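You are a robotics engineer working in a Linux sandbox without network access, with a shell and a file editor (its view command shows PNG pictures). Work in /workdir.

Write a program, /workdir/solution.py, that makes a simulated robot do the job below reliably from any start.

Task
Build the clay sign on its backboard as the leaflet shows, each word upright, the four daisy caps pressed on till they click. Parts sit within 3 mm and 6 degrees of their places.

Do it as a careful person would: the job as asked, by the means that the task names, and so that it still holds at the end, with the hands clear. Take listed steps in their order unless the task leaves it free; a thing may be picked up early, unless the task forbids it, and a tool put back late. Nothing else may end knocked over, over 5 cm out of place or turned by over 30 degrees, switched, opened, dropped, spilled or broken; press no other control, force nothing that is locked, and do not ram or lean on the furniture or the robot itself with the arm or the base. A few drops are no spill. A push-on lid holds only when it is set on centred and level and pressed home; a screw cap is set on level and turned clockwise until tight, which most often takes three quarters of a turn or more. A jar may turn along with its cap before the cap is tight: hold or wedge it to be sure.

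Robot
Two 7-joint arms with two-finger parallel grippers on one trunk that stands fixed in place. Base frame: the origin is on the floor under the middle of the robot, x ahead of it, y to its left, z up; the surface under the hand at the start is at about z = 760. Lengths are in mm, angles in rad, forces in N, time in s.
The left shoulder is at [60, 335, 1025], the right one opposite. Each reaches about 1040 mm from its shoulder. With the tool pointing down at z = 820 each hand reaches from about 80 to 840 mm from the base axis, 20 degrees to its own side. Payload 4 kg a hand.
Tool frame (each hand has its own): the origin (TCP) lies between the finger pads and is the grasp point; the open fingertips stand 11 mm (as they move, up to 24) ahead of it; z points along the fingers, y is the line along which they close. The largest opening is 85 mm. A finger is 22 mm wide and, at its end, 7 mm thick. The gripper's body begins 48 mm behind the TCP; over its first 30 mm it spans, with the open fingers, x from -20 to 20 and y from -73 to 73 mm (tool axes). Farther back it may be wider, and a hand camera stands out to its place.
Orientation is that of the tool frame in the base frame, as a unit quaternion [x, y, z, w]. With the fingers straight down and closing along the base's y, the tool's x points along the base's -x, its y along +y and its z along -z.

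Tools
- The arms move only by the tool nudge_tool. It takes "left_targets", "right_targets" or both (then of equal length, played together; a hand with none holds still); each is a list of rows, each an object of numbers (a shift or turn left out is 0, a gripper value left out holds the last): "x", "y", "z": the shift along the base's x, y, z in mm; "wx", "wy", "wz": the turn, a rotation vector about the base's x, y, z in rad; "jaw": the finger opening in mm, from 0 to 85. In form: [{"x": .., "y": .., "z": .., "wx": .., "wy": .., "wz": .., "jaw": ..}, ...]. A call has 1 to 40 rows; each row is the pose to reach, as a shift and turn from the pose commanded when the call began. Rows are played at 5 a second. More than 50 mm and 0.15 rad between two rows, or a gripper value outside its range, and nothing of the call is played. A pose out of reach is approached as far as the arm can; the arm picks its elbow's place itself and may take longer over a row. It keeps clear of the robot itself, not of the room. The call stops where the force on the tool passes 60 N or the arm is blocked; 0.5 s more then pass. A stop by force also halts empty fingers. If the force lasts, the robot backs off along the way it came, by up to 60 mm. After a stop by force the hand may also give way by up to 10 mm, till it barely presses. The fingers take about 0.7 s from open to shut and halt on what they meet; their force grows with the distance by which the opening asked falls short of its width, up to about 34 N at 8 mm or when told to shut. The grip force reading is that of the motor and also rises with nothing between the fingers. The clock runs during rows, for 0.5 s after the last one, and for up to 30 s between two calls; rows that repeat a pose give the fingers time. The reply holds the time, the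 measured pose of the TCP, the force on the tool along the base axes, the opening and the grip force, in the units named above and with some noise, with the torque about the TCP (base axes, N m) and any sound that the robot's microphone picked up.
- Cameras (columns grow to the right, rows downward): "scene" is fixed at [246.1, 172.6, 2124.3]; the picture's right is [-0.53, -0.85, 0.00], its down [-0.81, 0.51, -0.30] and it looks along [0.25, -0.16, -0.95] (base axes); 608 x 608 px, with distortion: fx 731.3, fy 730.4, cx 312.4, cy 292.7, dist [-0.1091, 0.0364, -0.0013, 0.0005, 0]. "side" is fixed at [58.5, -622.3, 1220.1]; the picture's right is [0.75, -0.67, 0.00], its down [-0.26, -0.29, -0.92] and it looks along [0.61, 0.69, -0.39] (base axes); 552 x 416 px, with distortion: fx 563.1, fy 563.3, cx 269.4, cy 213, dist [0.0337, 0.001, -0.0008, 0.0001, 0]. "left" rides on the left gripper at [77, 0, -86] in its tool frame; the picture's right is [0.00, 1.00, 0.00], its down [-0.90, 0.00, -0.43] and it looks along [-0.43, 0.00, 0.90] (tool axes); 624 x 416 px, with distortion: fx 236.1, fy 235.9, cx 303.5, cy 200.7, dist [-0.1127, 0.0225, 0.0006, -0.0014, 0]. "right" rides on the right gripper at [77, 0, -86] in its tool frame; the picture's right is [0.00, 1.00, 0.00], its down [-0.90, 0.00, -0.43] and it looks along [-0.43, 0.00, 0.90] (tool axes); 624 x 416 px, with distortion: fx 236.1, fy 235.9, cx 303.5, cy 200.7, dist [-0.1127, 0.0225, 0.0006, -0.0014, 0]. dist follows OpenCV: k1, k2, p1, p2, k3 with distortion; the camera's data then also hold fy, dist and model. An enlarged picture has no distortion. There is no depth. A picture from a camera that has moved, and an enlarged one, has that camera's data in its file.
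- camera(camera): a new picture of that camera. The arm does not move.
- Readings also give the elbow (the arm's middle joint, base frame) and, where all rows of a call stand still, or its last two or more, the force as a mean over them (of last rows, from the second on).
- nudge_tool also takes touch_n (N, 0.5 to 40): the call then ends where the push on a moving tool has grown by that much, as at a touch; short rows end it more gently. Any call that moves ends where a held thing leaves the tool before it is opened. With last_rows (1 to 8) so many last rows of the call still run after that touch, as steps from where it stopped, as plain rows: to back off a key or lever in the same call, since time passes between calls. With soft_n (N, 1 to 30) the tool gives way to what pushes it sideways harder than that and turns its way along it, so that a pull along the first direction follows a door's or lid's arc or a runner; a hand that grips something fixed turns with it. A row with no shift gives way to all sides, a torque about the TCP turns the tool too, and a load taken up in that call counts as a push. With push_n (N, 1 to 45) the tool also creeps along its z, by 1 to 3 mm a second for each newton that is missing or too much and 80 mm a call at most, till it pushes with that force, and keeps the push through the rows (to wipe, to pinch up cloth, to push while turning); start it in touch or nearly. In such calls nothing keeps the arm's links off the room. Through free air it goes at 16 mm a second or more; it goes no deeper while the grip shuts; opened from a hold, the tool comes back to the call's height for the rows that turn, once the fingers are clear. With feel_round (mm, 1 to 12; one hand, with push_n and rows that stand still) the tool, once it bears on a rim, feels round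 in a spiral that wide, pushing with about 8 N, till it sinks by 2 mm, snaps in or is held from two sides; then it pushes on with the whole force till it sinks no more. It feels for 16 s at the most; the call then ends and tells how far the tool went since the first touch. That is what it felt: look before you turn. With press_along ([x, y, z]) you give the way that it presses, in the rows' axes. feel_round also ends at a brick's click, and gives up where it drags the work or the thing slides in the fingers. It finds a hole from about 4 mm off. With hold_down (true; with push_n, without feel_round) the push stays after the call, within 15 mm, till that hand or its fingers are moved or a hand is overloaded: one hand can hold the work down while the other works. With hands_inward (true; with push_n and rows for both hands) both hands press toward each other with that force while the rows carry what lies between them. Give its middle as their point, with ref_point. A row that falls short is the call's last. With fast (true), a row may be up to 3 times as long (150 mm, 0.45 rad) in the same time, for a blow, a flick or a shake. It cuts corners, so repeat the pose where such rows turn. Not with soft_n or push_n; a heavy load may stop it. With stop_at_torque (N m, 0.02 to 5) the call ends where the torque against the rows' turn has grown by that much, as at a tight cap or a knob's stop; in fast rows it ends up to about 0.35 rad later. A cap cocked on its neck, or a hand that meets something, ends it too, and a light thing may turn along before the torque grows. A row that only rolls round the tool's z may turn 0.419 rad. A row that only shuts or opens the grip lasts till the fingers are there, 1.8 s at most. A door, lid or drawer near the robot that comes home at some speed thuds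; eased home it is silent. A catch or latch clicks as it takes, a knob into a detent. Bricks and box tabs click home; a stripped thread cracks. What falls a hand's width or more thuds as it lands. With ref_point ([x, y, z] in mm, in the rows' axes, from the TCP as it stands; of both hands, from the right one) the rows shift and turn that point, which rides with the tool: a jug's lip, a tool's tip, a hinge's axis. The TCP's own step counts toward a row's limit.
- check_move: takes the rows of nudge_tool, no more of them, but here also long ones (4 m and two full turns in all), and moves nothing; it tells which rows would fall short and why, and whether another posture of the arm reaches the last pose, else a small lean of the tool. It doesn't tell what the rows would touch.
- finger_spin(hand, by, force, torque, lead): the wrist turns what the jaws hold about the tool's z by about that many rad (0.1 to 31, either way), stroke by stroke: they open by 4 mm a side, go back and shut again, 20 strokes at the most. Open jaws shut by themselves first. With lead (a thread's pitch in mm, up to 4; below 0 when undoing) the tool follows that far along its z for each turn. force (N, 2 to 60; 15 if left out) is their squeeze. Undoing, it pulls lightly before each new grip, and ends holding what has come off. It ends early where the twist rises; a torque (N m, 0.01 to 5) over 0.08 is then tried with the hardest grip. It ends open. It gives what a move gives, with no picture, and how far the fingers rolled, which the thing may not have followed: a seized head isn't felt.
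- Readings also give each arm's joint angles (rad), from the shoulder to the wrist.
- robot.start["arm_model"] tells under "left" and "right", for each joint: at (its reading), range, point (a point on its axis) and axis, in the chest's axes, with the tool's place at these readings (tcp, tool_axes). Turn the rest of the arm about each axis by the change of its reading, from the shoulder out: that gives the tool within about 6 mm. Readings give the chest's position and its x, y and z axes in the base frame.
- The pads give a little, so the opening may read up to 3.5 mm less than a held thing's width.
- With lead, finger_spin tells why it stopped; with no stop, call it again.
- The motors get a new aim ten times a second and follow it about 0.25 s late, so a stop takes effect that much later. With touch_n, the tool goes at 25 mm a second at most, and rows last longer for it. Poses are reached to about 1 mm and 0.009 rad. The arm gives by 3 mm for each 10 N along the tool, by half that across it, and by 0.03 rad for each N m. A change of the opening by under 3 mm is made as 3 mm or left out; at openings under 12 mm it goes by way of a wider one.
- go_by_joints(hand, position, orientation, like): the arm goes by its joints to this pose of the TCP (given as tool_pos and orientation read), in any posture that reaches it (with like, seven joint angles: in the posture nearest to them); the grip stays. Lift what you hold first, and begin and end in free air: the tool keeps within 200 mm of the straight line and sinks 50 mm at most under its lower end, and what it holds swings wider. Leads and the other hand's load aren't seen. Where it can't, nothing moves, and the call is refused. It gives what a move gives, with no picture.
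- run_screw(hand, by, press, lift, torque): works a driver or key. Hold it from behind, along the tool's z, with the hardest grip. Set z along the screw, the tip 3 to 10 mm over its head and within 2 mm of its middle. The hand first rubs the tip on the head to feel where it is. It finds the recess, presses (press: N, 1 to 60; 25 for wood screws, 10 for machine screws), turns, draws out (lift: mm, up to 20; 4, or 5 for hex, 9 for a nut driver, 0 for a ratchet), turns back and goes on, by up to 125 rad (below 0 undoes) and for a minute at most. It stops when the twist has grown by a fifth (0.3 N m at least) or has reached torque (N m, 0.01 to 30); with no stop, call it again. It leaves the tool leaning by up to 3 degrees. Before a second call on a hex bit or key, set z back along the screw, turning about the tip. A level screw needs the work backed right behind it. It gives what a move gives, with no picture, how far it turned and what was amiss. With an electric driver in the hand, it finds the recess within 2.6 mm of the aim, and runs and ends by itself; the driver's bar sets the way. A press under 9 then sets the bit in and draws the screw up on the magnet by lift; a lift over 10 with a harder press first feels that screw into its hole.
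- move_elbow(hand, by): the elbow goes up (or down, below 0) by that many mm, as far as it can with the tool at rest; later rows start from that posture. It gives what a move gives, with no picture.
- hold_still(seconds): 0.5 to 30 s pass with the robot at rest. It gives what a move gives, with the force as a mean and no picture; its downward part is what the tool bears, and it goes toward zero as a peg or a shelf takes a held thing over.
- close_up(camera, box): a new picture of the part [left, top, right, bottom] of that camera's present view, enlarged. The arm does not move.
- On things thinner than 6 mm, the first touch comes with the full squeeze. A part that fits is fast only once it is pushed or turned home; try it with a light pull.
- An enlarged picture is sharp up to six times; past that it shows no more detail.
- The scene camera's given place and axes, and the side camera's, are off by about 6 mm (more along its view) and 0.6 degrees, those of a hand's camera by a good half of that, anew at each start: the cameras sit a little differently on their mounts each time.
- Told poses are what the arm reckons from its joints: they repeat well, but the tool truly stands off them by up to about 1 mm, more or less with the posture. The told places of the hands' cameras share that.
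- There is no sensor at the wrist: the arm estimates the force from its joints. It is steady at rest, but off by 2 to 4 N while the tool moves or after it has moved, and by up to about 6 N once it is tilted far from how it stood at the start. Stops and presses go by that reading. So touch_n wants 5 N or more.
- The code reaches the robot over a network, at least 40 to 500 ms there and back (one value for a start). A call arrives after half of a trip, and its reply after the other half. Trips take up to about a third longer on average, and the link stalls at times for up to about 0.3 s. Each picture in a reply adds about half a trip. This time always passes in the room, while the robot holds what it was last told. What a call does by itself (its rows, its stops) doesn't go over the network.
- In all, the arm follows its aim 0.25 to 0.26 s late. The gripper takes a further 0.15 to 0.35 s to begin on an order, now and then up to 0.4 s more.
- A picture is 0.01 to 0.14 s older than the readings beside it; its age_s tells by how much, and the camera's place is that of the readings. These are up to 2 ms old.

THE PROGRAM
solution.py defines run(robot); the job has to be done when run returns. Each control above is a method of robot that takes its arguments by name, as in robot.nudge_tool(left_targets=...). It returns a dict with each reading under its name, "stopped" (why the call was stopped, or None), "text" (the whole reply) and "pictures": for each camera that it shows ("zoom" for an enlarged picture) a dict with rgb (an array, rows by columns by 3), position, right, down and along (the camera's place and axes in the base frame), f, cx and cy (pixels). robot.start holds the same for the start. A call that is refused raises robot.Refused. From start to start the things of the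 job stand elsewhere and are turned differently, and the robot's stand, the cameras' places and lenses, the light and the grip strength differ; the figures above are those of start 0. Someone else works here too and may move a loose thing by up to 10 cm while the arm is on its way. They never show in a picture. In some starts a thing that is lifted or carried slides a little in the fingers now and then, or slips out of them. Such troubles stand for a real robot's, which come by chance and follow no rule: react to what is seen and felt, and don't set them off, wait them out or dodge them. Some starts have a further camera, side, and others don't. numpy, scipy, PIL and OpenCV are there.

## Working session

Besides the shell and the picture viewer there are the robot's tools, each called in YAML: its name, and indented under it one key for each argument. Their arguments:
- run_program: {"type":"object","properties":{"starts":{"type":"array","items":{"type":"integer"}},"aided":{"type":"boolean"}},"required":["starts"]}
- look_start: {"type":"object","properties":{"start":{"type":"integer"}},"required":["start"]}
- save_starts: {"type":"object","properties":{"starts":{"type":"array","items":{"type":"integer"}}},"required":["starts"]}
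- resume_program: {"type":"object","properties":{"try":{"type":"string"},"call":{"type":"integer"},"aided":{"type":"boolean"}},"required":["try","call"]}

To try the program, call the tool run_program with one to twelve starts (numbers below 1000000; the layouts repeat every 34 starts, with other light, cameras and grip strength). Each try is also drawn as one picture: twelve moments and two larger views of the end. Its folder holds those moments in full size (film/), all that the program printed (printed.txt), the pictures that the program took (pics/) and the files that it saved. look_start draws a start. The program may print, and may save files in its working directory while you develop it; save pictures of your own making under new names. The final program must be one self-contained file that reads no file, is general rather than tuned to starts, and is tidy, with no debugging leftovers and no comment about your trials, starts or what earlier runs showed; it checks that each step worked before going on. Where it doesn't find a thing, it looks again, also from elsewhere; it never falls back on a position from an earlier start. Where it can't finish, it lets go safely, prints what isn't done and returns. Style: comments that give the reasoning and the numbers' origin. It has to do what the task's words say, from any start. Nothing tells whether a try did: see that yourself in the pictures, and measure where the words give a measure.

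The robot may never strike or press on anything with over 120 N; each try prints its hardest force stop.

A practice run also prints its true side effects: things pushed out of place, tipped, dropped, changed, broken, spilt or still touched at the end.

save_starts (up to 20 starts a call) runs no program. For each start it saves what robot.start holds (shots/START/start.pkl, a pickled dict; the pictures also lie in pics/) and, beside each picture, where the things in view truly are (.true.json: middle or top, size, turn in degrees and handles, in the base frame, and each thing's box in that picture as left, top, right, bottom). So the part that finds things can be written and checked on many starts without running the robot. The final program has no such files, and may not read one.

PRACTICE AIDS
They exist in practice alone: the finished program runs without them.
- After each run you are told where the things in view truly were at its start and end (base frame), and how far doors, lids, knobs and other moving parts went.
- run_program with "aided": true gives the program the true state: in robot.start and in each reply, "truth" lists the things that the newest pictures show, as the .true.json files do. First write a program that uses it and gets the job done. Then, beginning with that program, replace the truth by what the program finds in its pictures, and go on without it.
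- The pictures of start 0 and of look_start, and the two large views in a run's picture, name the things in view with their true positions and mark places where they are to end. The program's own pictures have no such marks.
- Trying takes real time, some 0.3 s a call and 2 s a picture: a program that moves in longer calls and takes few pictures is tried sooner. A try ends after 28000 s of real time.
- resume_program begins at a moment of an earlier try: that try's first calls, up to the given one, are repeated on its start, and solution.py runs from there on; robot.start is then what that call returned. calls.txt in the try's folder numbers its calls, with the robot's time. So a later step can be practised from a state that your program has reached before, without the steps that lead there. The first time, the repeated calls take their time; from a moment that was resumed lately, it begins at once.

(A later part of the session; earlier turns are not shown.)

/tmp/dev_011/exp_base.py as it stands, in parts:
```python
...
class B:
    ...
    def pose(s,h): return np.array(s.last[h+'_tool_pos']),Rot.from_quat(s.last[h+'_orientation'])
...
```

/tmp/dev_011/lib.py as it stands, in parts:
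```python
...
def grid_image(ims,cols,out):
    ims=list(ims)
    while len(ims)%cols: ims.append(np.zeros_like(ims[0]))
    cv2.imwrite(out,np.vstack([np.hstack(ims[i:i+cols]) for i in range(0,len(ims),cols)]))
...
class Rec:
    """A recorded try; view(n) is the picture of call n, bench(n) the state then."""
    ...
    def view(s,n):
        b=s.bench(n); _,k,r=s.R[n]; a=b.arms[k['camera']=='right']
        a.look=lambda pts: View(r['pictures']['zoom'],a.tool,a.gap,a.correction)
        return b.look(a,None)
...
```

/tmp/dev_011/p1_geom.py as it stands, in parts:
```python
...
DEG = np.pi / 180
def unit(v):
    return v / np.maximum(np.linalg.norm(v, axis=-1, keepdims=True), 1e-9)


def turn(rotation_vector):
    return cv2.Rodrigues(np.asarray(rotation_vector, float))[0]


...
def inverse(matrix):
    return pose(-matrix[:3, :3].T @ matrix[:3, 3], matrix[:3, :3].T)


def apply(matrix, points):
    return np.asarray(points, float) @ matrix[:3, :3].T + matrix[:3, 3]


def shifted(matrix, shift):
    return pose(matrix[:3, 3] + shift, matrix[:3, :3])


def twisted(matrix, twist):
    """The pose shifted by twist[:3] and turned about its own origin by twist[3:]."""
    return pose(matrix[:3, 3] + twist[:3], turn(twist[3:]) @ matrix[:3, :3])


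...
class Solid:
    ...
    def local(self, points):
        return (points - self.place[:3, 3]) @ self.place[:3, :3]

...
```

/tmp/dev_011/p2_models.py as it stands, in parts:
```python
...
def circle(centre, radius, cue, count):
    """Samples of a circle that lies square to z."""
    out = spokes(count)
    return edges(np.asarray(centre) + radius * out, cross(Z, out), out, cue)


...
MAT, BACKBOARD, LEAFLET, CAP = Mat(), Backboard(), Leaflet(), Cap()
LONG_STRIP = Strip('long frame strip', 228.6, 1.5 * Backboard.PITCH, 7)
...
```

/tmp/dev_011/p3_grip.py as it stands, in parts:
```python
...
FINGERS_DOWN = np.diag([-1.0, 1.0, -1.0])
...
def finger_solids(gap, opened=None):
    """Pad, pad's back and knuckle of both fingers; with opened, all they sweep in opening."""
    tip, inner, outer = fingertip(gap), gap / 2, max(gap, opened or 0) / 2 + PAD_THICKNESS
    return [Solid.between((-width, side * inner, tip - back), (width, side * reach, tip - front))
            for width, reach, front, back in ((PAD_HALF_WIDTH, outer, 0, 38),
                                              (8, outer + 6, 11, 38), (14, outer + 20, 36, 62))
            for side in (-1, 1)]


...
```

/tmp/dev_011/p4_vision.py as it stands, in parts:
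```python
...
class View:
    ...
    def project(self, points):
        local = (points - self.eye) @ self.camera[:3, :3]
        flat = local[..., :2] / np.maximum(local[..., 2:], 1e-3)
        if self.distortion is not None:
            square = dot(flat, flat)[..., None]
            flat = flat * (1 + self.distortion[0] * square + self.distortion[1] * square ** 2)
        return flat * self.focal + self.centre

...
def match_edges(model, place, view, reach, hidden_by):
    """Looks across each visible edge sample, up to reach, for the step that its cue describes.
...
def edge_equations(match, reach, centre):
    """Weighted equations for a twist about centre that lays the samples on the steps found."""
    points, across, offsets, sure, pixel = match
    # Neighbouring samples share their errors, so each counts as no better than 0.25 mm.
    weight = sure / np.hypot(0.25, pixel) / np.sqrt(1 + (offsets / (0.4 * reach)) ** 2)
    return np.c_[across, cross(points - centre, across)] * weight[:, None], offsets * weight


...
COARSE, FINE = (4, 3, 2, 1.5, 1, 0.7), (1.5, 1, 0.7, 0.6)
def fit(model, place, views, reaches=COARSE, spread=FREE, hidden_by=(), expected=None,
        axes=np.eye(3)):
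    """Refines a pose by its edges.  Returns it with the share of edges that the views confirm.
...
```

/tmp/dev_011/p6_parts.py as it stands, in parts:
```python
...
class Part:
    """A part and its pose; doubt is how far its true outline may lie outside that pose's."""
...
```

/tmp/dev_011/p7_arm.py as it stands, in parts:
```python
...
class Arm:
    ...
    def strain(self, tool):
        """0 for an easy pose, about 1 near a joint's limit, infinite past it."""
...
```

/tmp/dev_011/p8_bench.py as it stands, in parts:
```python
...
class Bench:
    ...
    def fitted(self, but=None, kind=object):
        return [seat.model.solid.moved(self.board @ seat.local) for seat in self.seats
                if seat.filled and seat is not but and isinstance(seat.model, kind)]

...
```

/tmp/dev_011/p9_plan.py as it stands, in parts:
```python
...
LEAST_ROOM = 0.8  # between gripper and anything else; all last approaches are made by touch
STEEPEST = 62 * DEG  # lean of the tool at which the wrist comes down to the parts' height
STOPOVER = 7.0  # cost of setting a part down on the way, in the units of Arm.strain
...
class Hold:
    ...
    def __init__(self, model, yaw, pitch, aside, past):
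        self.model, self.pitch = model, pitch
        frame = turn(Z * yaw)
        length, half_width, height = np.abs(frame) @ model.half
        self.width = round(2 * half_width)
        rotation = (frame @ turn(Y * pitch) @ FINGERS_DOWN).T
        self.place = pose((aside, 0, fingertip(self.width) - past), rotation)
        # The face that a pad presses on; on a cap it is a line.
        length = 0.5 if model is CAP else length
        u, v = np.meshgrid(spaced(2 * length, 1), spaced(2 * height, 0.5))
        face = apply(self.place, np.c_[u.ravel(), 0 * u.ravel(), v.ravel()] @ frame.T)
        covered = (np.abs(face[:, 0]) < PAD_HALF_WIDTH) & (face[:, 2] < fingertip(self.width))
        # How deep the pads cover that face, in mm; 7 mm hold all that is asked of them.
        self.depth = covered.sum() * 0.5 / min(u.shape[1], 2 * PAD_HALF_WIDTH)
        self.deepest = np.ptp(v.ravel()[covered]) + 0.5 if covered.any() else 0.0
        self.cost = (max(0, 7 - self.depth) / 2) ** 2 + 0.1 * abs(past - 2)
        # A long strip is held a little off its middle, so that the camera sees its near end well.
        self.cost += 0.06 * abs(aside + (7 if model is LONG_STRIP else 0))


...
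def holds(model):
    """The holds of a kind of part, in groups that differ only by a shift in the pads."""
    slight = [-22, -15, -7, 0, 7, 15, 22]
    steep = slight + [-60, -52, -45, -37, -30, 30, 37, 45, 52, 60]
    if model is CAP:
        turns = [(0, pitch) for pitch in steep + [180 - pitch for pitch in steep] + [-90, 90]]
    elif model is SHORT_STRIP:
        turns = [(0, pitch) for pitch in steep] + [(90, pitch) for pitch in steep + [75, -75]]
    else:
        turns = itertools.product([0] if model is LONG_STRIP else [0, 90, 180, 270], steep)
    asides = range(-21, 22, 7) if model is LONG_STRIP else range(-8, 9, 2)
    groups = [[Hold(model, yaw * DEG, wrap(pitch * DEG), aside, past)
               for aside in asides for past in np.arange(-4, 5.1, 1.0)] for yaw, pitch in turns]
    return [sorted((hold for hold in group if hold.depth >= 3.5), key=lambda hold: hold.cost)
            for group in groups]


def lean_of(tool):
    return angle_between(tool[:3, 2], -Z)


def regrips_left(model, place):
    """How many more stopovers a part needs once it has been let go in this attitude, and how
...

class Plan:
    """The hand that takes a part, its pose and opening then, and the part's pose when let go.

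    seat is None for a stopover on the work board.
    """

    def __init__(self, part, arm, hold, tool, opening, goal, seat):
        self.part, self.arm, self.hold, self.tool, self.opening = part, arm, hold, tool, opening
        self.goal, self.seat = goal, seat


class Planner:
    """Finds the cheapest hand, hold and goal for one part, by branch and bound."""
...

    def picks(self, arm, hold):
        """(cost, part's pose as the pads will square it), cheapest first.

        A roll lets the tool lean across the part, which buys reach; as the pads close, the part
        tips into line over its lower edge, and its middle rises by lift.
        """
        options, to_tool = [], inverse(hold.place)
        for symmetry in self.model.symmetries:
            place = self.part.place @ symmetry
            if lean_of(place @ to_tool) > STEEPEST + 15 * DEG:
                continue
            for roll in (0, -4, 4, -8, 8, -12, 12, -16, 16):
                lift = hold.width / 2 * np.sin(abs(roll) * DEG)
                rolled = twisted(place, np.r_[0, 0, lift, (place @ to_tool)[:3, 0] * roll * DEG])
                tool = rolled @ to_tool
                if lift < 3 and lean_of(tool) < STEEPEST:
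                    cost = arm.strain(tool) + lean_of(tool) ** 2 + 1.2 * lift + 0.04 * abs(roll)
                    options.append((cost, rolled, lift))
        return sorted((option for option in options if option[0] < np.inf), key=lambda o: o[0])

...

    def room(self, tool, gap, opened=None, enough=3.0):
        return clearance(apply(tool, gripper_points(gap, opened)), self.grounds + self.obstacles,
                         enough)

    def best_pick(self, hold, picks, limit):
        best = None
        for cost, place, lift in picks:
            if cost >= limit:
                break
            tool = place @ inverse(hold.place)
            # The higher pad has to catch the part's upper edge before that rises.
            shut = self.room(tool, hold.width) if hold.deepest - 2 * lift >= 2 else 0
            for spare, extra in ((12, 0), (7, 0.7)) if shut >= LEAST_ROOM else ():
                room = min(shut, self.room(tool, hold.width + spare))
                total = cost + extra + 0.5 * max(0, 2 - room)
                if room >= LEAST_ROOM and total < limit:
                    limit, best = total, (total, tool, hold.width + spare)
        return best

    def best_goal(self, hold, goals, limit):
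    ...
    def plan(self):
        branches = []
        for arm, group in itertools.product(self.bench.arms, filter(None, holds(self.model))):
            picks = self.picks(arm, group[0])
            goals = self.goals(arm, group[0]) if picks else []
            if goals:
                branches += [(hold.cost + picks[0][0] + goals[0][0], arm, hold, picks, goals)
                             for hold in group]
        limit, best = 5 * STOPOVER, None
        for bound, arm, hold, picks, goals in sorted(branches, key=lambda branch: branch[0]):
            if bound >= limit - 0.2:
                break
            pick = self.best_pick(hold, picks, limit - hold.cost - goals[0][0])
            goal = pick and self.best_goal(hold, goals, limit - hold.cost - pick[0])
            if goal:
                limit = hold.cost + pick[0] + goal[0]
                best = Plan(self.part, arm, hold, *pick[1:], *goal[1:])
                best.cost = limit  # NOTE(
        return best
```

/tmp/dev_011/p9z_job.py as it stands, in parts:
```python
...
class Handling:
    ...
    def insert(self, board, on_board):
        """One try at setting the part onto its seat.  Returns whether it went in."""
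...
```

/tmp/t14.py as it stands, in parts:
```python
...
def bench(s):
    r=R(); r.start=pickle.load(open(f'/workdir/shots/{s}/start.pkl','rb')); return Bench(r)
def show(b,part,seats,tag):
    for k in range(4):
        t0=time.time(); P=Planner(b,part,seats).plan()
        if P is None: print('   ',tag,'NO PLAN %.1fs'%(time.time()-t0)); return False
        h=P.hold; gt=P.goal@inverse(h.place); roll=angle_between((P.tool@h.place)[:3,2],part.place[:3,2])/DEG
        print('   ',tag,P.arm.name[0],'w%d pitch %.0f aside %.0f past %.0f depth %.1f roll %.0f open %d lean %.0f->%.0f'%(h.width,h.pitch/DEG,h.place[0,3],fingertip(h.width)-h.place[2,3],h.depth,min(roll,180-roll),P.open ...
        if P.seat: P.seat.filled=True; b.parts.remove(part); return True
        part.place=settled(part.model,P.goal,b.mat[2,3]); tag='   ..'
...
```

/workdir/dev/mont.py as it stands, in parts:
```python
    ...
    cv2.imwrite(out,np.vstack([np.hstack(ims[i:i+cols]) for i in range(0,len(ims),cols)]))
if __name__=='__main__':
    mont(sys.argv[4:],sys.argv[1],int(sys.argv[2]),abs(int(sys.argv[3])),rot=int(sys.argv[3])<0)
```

```bash
cd /workdir; python3 - <<'E'
import re
p='dev/p9_plan.py'; s=open(p).read()
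a=s.index('    def picks(self'); b=s.index('    def room(self')
s=s[:a]+'''    def picks(self, arm, hold, rolls):
        """(cost, part's pose as the pads will square it, lift), cheapest first.

        A roll lets the tool lean across the part, which buys reach; as the pads close, the part
        tips into line over its lower edge, and its middle rises by lift.
        """
        options, to_tool = [], inverse(hold.place)
        for symmetry in self.model.symmetries:
            place = self.part.place @ symmetry
            if lean_of(place @ to_tool) > STEEPEST + 15 * DEG:
                continue
            for roll in rolls:
                lift = hold.width / 2 * np.sin(abs(roll) * DEG)
                rolled = twisted(place, np.r_[0, 0, lift, (place @ to_tool)[:3, 0] * roll * DEG])
                tool = rolled @ to_tool
                if lift < 3 and lean_of(tool) < STEEPEST:
                    cost = arm.strain(tool) + lean_of(tool) ** 2 + 1.2 * lift + 0.04 * abs(roll)
                    options.append((cost, rolled, lift))
        return cheapest_first(options)

    def seatings(self, arm, hold):
        """(cost, part's pose when it is let go, seat), cheapest first."""
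        options, to_tool = [], inverse(hold.place)
        for seat, symmetry in itertools.product(self.seats, self.model.symmetries):
            goal = self.bench.board @ seat.local @ symmetry
            if lean_of(goal @ to_tool) < 23 * DEG:
                above = shifted(goal @ to_tool, Z * (seat.entry + 10))
                options.append((arm.strain(above) + (hold.pitch / (15 * DEG)) ** 2, goal, seat))
        return cheapest_first(options)

    def stopovers(self, arm, hold):
        """Like seatings, for setting the part down on the work board; there is no seat."""
        options, to_tool = [], inverse(hold.place)
        for pitch in np.arange(-60, 61, 7.5) * DEG:
            attitude = pose(rotation=turn(Y * pitch) @ FINGERS_DOWN @ hold.place[:3, :3])
            settling = regrips_left(self.model, attitude)
            if settling is None:
                continue
            regrips, tip = settling
            height = self.bench.mat[2, 3] - apply(attitude, self.outline)[:, 2].min()
            for (spot_cost, spot), yaw in itertools.product(self.spots[arm], range(0, 360, 30)):
                heading = turn(Z * yaw * DEG)
                goal = pose((*spot[:2], height), heading) @ attitude
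                cost = (STOPOVER * (1 + regrips) + spot_cost + arm.strain(goal @ to_tool)
                        + pitch ** 2 + 4 * tip ** 2)
                if regrips == 1:
                    # The next grip leans the other way, which the wrist allows only sideways.
                    cost += 4 * (unit((spot - arm.shoulder) * (1, 1, 0)) @ heading[:, 0]) ** 2
                options.append((cost, goal, None))
        return cheapest_first(options)

'''+s[b:]
s=s.replace('''            # The higher pad has to catch the part's upper edge before that rises.
            shut = self.room(tool, hold.width) if hold.deepest - 2 * lift >= 2 else 0
            for spare, extra in ((12, 0), (7, 0.7)) if shut >= LEAST_ROOM else ():
                room = min(shut, self.room(tool, hold.width + spare))
                total = cost + extra + 0.5 * max(0, 2 - room)
''','''            # The higher pad has to catch the part's upper edge, whose height is known to 1 mm.
            catch = hold.deepest - 2 * lift
            shut = self.room(tool, hold.width) if catch >= 2 else 0
            for spare, extra in ((12, 0), (7, 0.7)) if shut >= LEAST_ROOM else ():
                room = min(shut, self.room(tool, hold.width + spare))
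                total = cost + extra + 0.5 * max(0, 2 - room) + max(0, 4.5 - catch) ** 2
''')
s=s.replace('''            picks = self.picks(arm, group[0])
            goals = self.goals(arm, group[0]) if picks else []
            if goals:
                branches += [(hold.cost + picks[0][0] + goals[0][0], arm, hold, picks, goals)
                             for hold in group]
''','''            # After a roll of more than a few degrees the part may sit askew in the pads, which
            # does for a stopover but not for a seat.
            for rolls, find_goals in ((range(-4, 5, 4), self.seatings),
                                      (range(-16, 17, 4), self.stopovers)):
                picks = self.picks(arm, group[0], rolls)
                goals = find_goals(arm, group[0]) if picks else []
                if goals:
                    branches += [(hold.cost + picks[0][0] + goals[0][0], arm, hold, picks, goals)
                                 for hold in group]
''')
s=s.replace('''class Plan:
''','''def cheapest_first(options):
    return sorted((option for option in options if option[0] < np.inf), key=lambda o: o[0])


class Plan:
''')
s=s.replace("self.cost = (max(0, 7 - self.depth) / 2) ** 2 + 0.1 * abs(past - 2)","self.cost = 0.4 * max(0, 7 - self.depth) ** 2 + 0.1 * abs(past - 2)")
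open(p,'w').write(s)
p='dev/p3_grip.py'; s=open(p).read()
s=s.replace("(8, outer + 6, 11, 38), (14, outer + 20, 36, 62))","(8, outer + 6, 6.5, 38), (14, outer + 20, 36, 62))")
open(p,'w').write(s)
E
cat > /tmp/t16.py <<'E'
exec(open('/tmp/t14.py').read().split("if __name__")[0])
for s,y,x in ((1,10,791),(3,110,791),(33,-90,791),(1,10,803),(1,10,830),(1,60,741)):
    b=bench(s); R90=turn(-Z*np.pi/2); o=0 if x>750 else -50
    b.mat=pose((670+o,y,769),R90); b.board=pose((630+o,y,781),R90); b.leaflet=pose((850+o,y,760),R90)
    b.parts=[Part(LONG_STRIP,pose((743+o,y,773.5),turn(-Z*89*DEG)),1),Part(LONG_STRIP,pose((x,y-5,773.5 if x<821 else 764.5),turn(-Z*91*DEG)),1)]
    for part in list(b.parts): show(b,part,[x for x in b.steps[0] if not x.filled],str(part.position))
E
python3 /tmp/t16.py
```

```text
    [743.   10.  773.5] l w14 pitch -7 aside -7 past 1 depth 6.4 roll 4 open 26 lean 8->7 lower long strip cost 3.5 0.3s
    [791.    5.  773.5] NO PLAN 1.6s
    [743.  110.  773.5] l w14 pitch 0 aside -7 past 2 depth 6.8 roll 4 open 26 lean 4->0 lower long strip cost 1.2 0.1s
    [791.  105.  773.5] l w14 pitch -22 aside 0 past -1 depth 3.8 roll 4 open 26 lean 22->22 upper long strip cost 9.8 0.2s
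    [743.  -90.  773.5] r w14 pitch 0 aside -7 past 2 depth 6.8 roll 4 open 26 lean 4->0 lower long strip cost 1.5 0.1s
    [791.  -95.  773.5] r w14 pitch -22 aside 0 past -1 depth 3.8 roll 4 open 26 lean 22->22 upper long strip cost 9.9 0.2s
    [743.   10.  773.5] l w14 pitch -7 aside -7 past 1 depth 6.4 roll 4 open 26 lean 8->7 lower long strip cost 3.5 0.2s
    [803.    5.  773.5] NO PLAN 1.4s
    [743.   10.  773.5] l w14 pitch -7 aside -7 past 1 depth 6.4 roll 4 open 26 lean 8->7 lower long strip cost 3.5 0.2s
    [830.    5.  764.5] NO PLAN 0.7s
    [693.   60.  773.5] l w14 pitch 0 aside -7 past 2 depth 6.8 roll 0 open 26 lean 0->0 lower long strip cost 0.3 0.1s
    [741.   55.  773.5] l w14 pitch 7 aside -7 past 2 depth 5.7 roll 4 open 26 lean 8->7 upper long strip cost 2.4 0.1s
```

```bash
cd /workdir; cat > /tmp/t21.py <<'E'
exec(open('/tmp/t14.py').read().split("if __name__")[0])
s,y,x=1,10,791
b=bench(s); R90=turn(-Z*np.pi/2); o=0
b.mat=pose((670+o,y,769),R90); b.board=pose((630+o,y,781),R90); b.leaflet=pose((850+o,y,760),R90)
part=Part(LONG_STRIP,pose((x,y-5,773.5),turn(-Z*91*DEG)),1); b.parts=[part]
P=Planner(b,part,b.steps[0]); arm=b.arms[0]
print(P.spots, arm.reach, arm.shoulder, arm.hand_length)
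for g in holds(LONG_STRIP):
    if not g: continue
    picks=P.picks(arm,g[0],range(-16,17,4)); st=P.stopovers(arm,g[0])
    print('pitch %.0f'%(g[0].pitch/DEG),[(round(c,1),round(l,1)) for c,_,l in picks],len(st),st and round(st[0][0],1))
    res=[]
    for h in g:
        r=P.best_pick(h,picks,99)
        if r: res.append((round(r[0]+h.cost,1),round(h.depth,1),h.deepest,h.place[0,3]))
    print('     ',sorted(res)[:3], 'goal', st and P.best_goal(g[0],st,99) is not None)
E
python3 /tmp/t21.py
```

```text
{<lib.Arm object at 0x7fcbc0a70ec0>: [(np.float64(0.0), array([580., 250., 774.])), (np.float64(0.0), array([670., 220., 774.]))], <lib.Arm object at 0x7fcbc0d46ad0>: [(np.float64(0.00043477940647732645), array([ 595., -185.,  774.])), (np.float64(0.00043477940647732645), array([ 685., -230.,  774.]))]} 721.2509779454284 [  60.37  335.29 1025.  ] 309.50016155084637
pitch -22 [(np.float64(3.0), np.float64(1.0)), (np.float64(3.1), np.float64(1.5)), (np.float64(3.6), np.float64(1.9))] 17 7.2
      [] goal False
pitch -15 [(np.float64(3.5), np.float64(1.5)), (np.float64(3.8), np.float64(1.9))] 21 7.1
      [] goal True
pitch -7 [(np.float64(4.3), np.float64(1.9))] 21 7.0
      [] goal True
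pitch 0 [(np.float64(4.9), np.float64(1.9))] 20 7.0
      [] goal True
pitch 7 [(np.float64(3.6), np.float64(1.9))] 20 7.0
      [] goal True
pitch 15 [(np.float64(3.0), np.float64(1.5)), (np.float64(3.3), np.float64(1.9))] 20 7.1
      [] goal True
pitch 22 [(np.float64(2.7), np.float64(1.5)), (np.float64(3.2), np.float64(1.9))] 15 7.2
      [] goal True
pitch -60 [(np.float64(2.8), np.float64(0.5)), (np.float64(2.9), np.float64(1.0)), (np.float64(3.4), np.float64(1.5)), (np.float64(4.1), np.float64(1.9))] 12 8.1
      [] goal False
pitch -52 [(np.float64(2.5), np.float64(0.5)), (np.float64(2.6), np.float64(1.0)), (np.float64(3.1), np.float64(1.5)), (np.float64(3.8), np.float64(1.9))] 13 7.8
      [] goal False
pitch -45 [(np.float64(2.4), np.float64(0.5)), (np.float64(2.4), np.float64(1.0)), (np.float64(2.9), np.float64(1.5)), (np.float64(3.6), np.float64(1.9))] 16 7.6
      [] goal False
pitch -37 [(np.float64(2.4), np.float64(1.0)), (np.float64(2.8), np.float64(1.5)), (np.float64(3.5), np.float64(1.9))] 16 7.4
      [] goal False
pitch -30 [(np.float64(2.6), np.float64(1.0)), (np.float64(2.8), np.float64(1.5)), (np.float64(3.5), np.float64(1.9))] 16 7.3
      [] goal False
pitch 30 [(np.float64(2.3), np.float64(1.0)), (np.float64(2.6), np.float64(1.5)), (np.float64(3.3), np.float64(1.9))] 10 7.3
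      [] goal True
pitch 37 [(np.float64(2.3), np.float64(1.0)), (np.float64(2.7), np.float64(1.5)), (np.float64(3.4), np.float64(1.9))] 9 7.4
      [] goal True
pitch 45 [(np.float64(2.2), np.float64(0.5)), (np.float64(2.4), np.float64(1.0)), (np.float64(2.9), np.float64(1.5)), (np.float64(3.6), np.float64(1.9))] 8 7.6
      [] goal False
pitch 52 [(np.float64(2.4), np.float64(0.5)), (np.float64(2.5), np.float64(1.0)), (np.float64(3.1), np.float64(1.5)), (np.float64(3.8), np.float64(1.9))] 8 7.8
      [] goal False
pitch 60 [(np.float64(2.8), np.float64(0.5)), (np.float64(2.8), np.float64(1.0)), (np.float64(3.4), np.float64(1.5)), (np.float64(4.1), np.float64(1.9))] 8 8.1
      [] goal False
```

```bash
cd /workdir; python3 - <<'E'
p='dev/p9_plan.py'; s=open(p).read()
s=s.replace("""        self.cost = 0.4 * max(0, 7 - self.depth) ** 2 + 0.1 * abs(past - 2)
""","""        self.cost = 0.1 * max(0, 7 - self.depth) ** 2 + 0.1 * abs(past - 2)
        self.seating_cost = 0.4 * max(0, 7 - self.depth) ** 2  # a pin can tip a loosely held part
""")
s=s.replace("if hold.depth >= 3.5)","if hold.depth >= 1.8)")
s=s.replace('''            for rolls, find_goals in ((range(-4, 5, 4), self.seatings),
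                                      (range(-16, 17, 4), self.stopovers)):
                picks = self.picks(arm, group[0], rolls)
                goals = find_goals(arm, group[0]) if picks else []
                if goals:
                    branches += [(hold.cost + picks[0][0] + goals[0][0], arm, hold, picks, goals)
                                 for hold in group]
        limit, best = 5 * STOPOVER, None
        for bound, arm, hold, picks, goals in sorted(branches, key=lambda branch: branch[0]):
            if bound >= limit - 0.2:
                break
            pick = self.best_pick(hold, picks, limit - hold.cost - goals[0][0])
            goal = pick and self.best_goal(hold, goals, limit - hold.cost - pick[0])
            if goal:
                limit = hold.cost + pick[0] + goal[0]
''','''            for to_seat, roll in ((True, 4), (False, 16)):
                picks = self.picks(arm, group[0], range(-roll, roll + 1, 4))
                goals = picks and (self.seatings if to_seat else self.stopovers)(arm, group[0])
                for hold in group if goals else ():
                    cost = hold.cost + to_seat * hold.seating_cost
                    branches.append((cost + picks[0][0] + goals[0][0], cost, arm, hold, picks, goals))
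        limit, best = 5 * STOPOVER, None
        for bound, cost, arm, hold, picks, goals in cheapest_first(branches):
            if bound >= limit - 0.2:
                break
            pick = self.best_pick(hold, picks, limit - cost - goals[0][0])
            goal = pick and self.best_goal(hold, goals, limit - cost - pick[0])
            if goal:
                limit = cost + pick[0] + goal[0]
''')
open(p,'w').write(s)
E
sed -i "s/past %.0f depth %.1f roll/past %.0f depth %.1f deepest %.1f roll/; s/h.depth,min(roll/h.depth,h.deepest,min(roll/" /tmp/t14.py; python3 /tmp/t16.py
```

```text
    [743.   10.  773.5] l w14 pitch -7 aside -7 past 1 depth 6.4 deepest 7.5 roll 4 open 26 lean 8->7 lower long strip cost 3.6 0.3s
    [791.    5.  773.5] r w14 pitch 37 aside -7 past 1 depth 2.8 deepest 7.5 roll 3 open 26 lean 37->38 stop [ 670. -230.] tilt 0 low 0.0 cost 12.1 1.3s
       .. r w14 pitch 0 aside -7 past 2 depth 6.8 deepest 6.5 roll 0 open 26 lean 0->0 upper long strip cost 0.7 0.1s
    [743.  110.  773.5] l w14 pitch 0 aside -7 past 2 depth 6.8 deepest 6.5 roll 4 open 26 lean 4->0 lower long strip cost 1.2 0.1s
    [791.  105.  773.5] l w14 pitch 7 aside -7 past 1 depth 4.7 deepest 6.0 roll 8 open 26 lean 11->7 stop [580. 350.] tilt 0 low 0.0 cost 10.5 0.4s
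       .. l w14 pitch 0 aside -7 past 2 depth 6.8 deepest 6.5 roll 0 open 26 lean 0->0 upper long strip cost 0.0 0.1s
    [743.  -90.  773.5] r w14 pitch 0 aside -7 past 2 depth 6.8 deepest 6.5 roll 4 open 26 lean 4->0 lower long strip cost 1.5 0.1s
    [791.  -95.  773.5] r w14 pitch 15 aside -7 past 1 depth 3.8 deepest 6.5 roll 8 open 26 lean 17->15 stop [ 580. -300.] tilt 0 low 0.0 cost 10.8 0.5s
       .. r w14 pitch 0 aside -7 past 2 depth 6.8 deepest 6.5 roll 0 open 26 lean 0->0 upper long strip cost 0.0 0.1s
    [743.   10.  773.5] l w14 pitch -7 aside -7 past 1 depth 6.4 deepest 7.5 roll 4 open 26 lean 8->7 lower long strip cost 3.6 0.2s
    [803.    5.  773.5] r w14 pitch 37 aside -7 past 0 depth 2.2 deepest 7.0 roll 6 open 26 lean 38->38 stop [ 670. -230.] tilt 0 low 0.0 cost 13.0 1.4s
       .. r w14 pitch 0 aside -7 past 2 depth 6.8 deepest 6.5 roll 0 open 26 lean 0->0 upper long strip cost 0.7 0.1s
    [743.   10.  773.5] l w14 pitch -7 aside -7 past 1 depth 6.4 deepest 7.5 roll 4 open 26 lean 8->7 lower long strip cost 3.6 0.2s
    [830.    5.  764.5] NO PLAN 0.9s
    [693.   60.  773.5] l w14 pitch 0 aside -7 past 2 depth 6.8 deepest 6.5 roll 0 open 26 lean 0->0 lower long strip cost 0.3 0.1s
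    [741.   55.  773.5] l w14 pitch 0 aside -7 past 2 depth 6.8 deepest 6.5 roll 4 open 26 lean 4->0 upper long strip cost 2.3 0.2s
```

```bash
cd /workdir; cat > /tmp/t22.py <<'E'
import sys,re; sys.path.insert(0,'/workdir/dev')
from lib import *
import builtins; builtins.NOTE=lambda *a:None
def sights(run):
    out=[];n=0;plan=None
    for l in open(f'/workdir/runs/{run}/log.txt'):
        m=re.match(r'#(\d+) ',l)
        if m: n=int(m.group(1))
        if l.startswith('>> PLAN'): plan=l
        if l.startswith('>> sight'): out.append((n,plan))
    return out
if __name__=='__main__':
  ims=[]
  for run in sys.argv[1:]:
    R=Rec(run)
    for n,plan in sights(run)[:24]:
        b=R.bench(n); seat=[s for s in b.seats if s.name in plan.split('depth')[1]][0]
        v=R.view(n)
        board,sc=fit(BACKBOARD,b.board,[v],(2,)+FINE,(1,1,.3,1e-3,1e-3,.004),b.fitted())
        m=match_edges(BACKBOARD,board,v,0.6,b.fitted())
        L,_=edge_equations(m,0.6,apply(board,seat.local[:3,3])); L=L[:,[0,1,5]]
        C=np.linalg.inv(L.T@L+np.diag([.01,.01,1e2])); w=np.sqrt(np.linalg.eigvalsh(C[:2,:2]))
        print(run,n,seat.name,len(m[0]),'%.2f'%sc,w,'yaw %.2f'%(np.sqrt(C[2,2])*57))
        if seat.model is CAP:
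            im=v.rgb[:,:,::-1].astype(np.uint8).copy()
            for p,s in zip(v.project(m[0]),m[3]): cv2.circle(im,(int(p[0]),int(p[1])),1,(255,0,255) if s>.5 else (0,0,0),-1)
            s=400/max(im.shape[:2]); im=cv2.resize(im,None,fx=s,fy=s); c=np.zeros((400,400,3),np.uint8); c[:im.shape[0],:im.shape[1]]=im[:400,:400]; ims.append(c)
  grid_image(ims[:12],4,'/tmp/a.png')
E
python3 /tmp/t22.py 011_start3 011_start8 011_start1
```

```text
011_start3 49 lower long strip 160 0.82 [0.1 0.2] yaw 0.11
011_start3 72 upper long strip 141 0.78 [0.14 0.26] yaw 0.15
011_start3 79 upper long strip 141 0.78 [0.14 0.28] yaw 0.16
011_start3 86 upper long strip 141 0.80 [0.14 0.27] yaw 0.15
011_start3 145 upper long strip 173 0.74 [0.11 0.19] yaw 0.11
011_start3 171 short strip 4 126 0.65 [0.08 0.13] yaw 0.11
011_start3 194 short strip 3 146 0.75 [0.06 0.08] yaw 0.06
011_start3 236 short strip 1 125 0.63 [0.08 0.13] yaw 0.11
011_start3 261 short strip 2 107 0.68 [0.08 0.1 ] yaw 0.07
011_start3 284 one-tree tile 35 0.55 [0.18 0.66] yaw 0.29
011_start3 307 two-tree tile 53 0.73 [0.1  0.25] yaw 0.09
011_start3 353 three-tree tile 61 0.78 [0.1  0.12] yaw 0.13
011_start3 377 lower right cap 30 0.71 [0.15 0.4 ] yaw 0.24
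011_start3 403 upper right cap 41 0.76 [0.14 0.23] yaw 0.14
011_start3 430 lower left cap 38 0.13 [0.26 1.11] yaw 0.58
011_start3 457 upper left cap 32 0.77 [0.14 0.24] yaw 0.19
011_start8 48 lower long strip 184 0.78 [0.1  0.17] yaw 0.10
011_start8 71 upper long strip 157 0.79 [0.12 0.22] yaw 0.12
011_start8 95 short strip 1 131 0.68 [0.08 0.13] yaw 0.11
011_start8 122 short strip 2 143 0.76 [0.06 0.08] yaw 0.06
011_start8 146 short strip 3 140 0.77 [0.07 0.08] yaw 0.06
011_start8 169 short strip 4 97 0.64 [0.09 0.13] yaw 0.13
011_start8 194 one-tree tile 62 0.78 [0.09 0.13] yaw 0.09
011_start8 217 two-tree tile 20 1.00 [ 0.14 10.  ] yaw 0.25
011_start8 240 three-tree tile 59 0.82 [0.09 0.12] yaw 0.09
011_start8 264 lower left cap 57 0.85 [0.13 0.14] yaw 0.13
011_start8 307 lower right cap 40 0.79 [0.1  0.22] yaw 0.20
011_start8 366 upper right cap 33 0.86 [0.13 0.18] yaw 0.19
011_start8 408 upper left cap 55 0.92 [0.12 0.16] yaw 0.09
011_start8 453 upper left cap 33 0.80 [0.14 0.22] yaw 0.18
011_start1 49 lower long strip 162 0.74 [0.13 0.27] yaw 0.14
011_start1 98 upper long strip 165 0.73 [0.1  0.18] yaw 0.10
011_start1 102 upper long strip 163 0.77 [0.1  0.18] yaw 0.10
011_start1 106 upper long strip 159 0.75 [0.11 0.17] yaw 0.10
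011_start1 228 upper long strip 181 0.73 [0.11 0.18] yaw 0.10
011_start1 259 upper long strip 150 0.76 [0.14 0.24] yaw 0.14
011_start1 283 short strip 2 183 0.76 [0.06 0.07] yaw 0.05
011_start1 308 short strip 3 141 0.68 [0.08 0.1 ] yaw 0.08
011_start1 332 short strip 4 87 0.45 [0.11 0.15] yaw 0.16
011_start1 356 short strip 1 79 0.46 [0.11 0.15] yaw 0.11
011_start1 379 one-tree tile 37 0.51 [0.17 2.76] yaw 0.26
011_start1 402 two-tree tile 49 0.67 [0.1 0.3] yaw 0.10
011_start1 426 three-tree tile 51 0.69 [0.12 0.14] yaw 0.12
011_start1 451 lower right cap 37 0.94 [0.12 0.16] yaw 0.15
011_start1 479 upper right cap 33 0.83 [0.15 0.18] yaw 0.18
011_start1 504 lower left cap 50 0.88 [0.13 0.14] yaw 0.11
011_start1 534 upper left cap 31 0.70 [0.21 0.22] yaw 0.15
```

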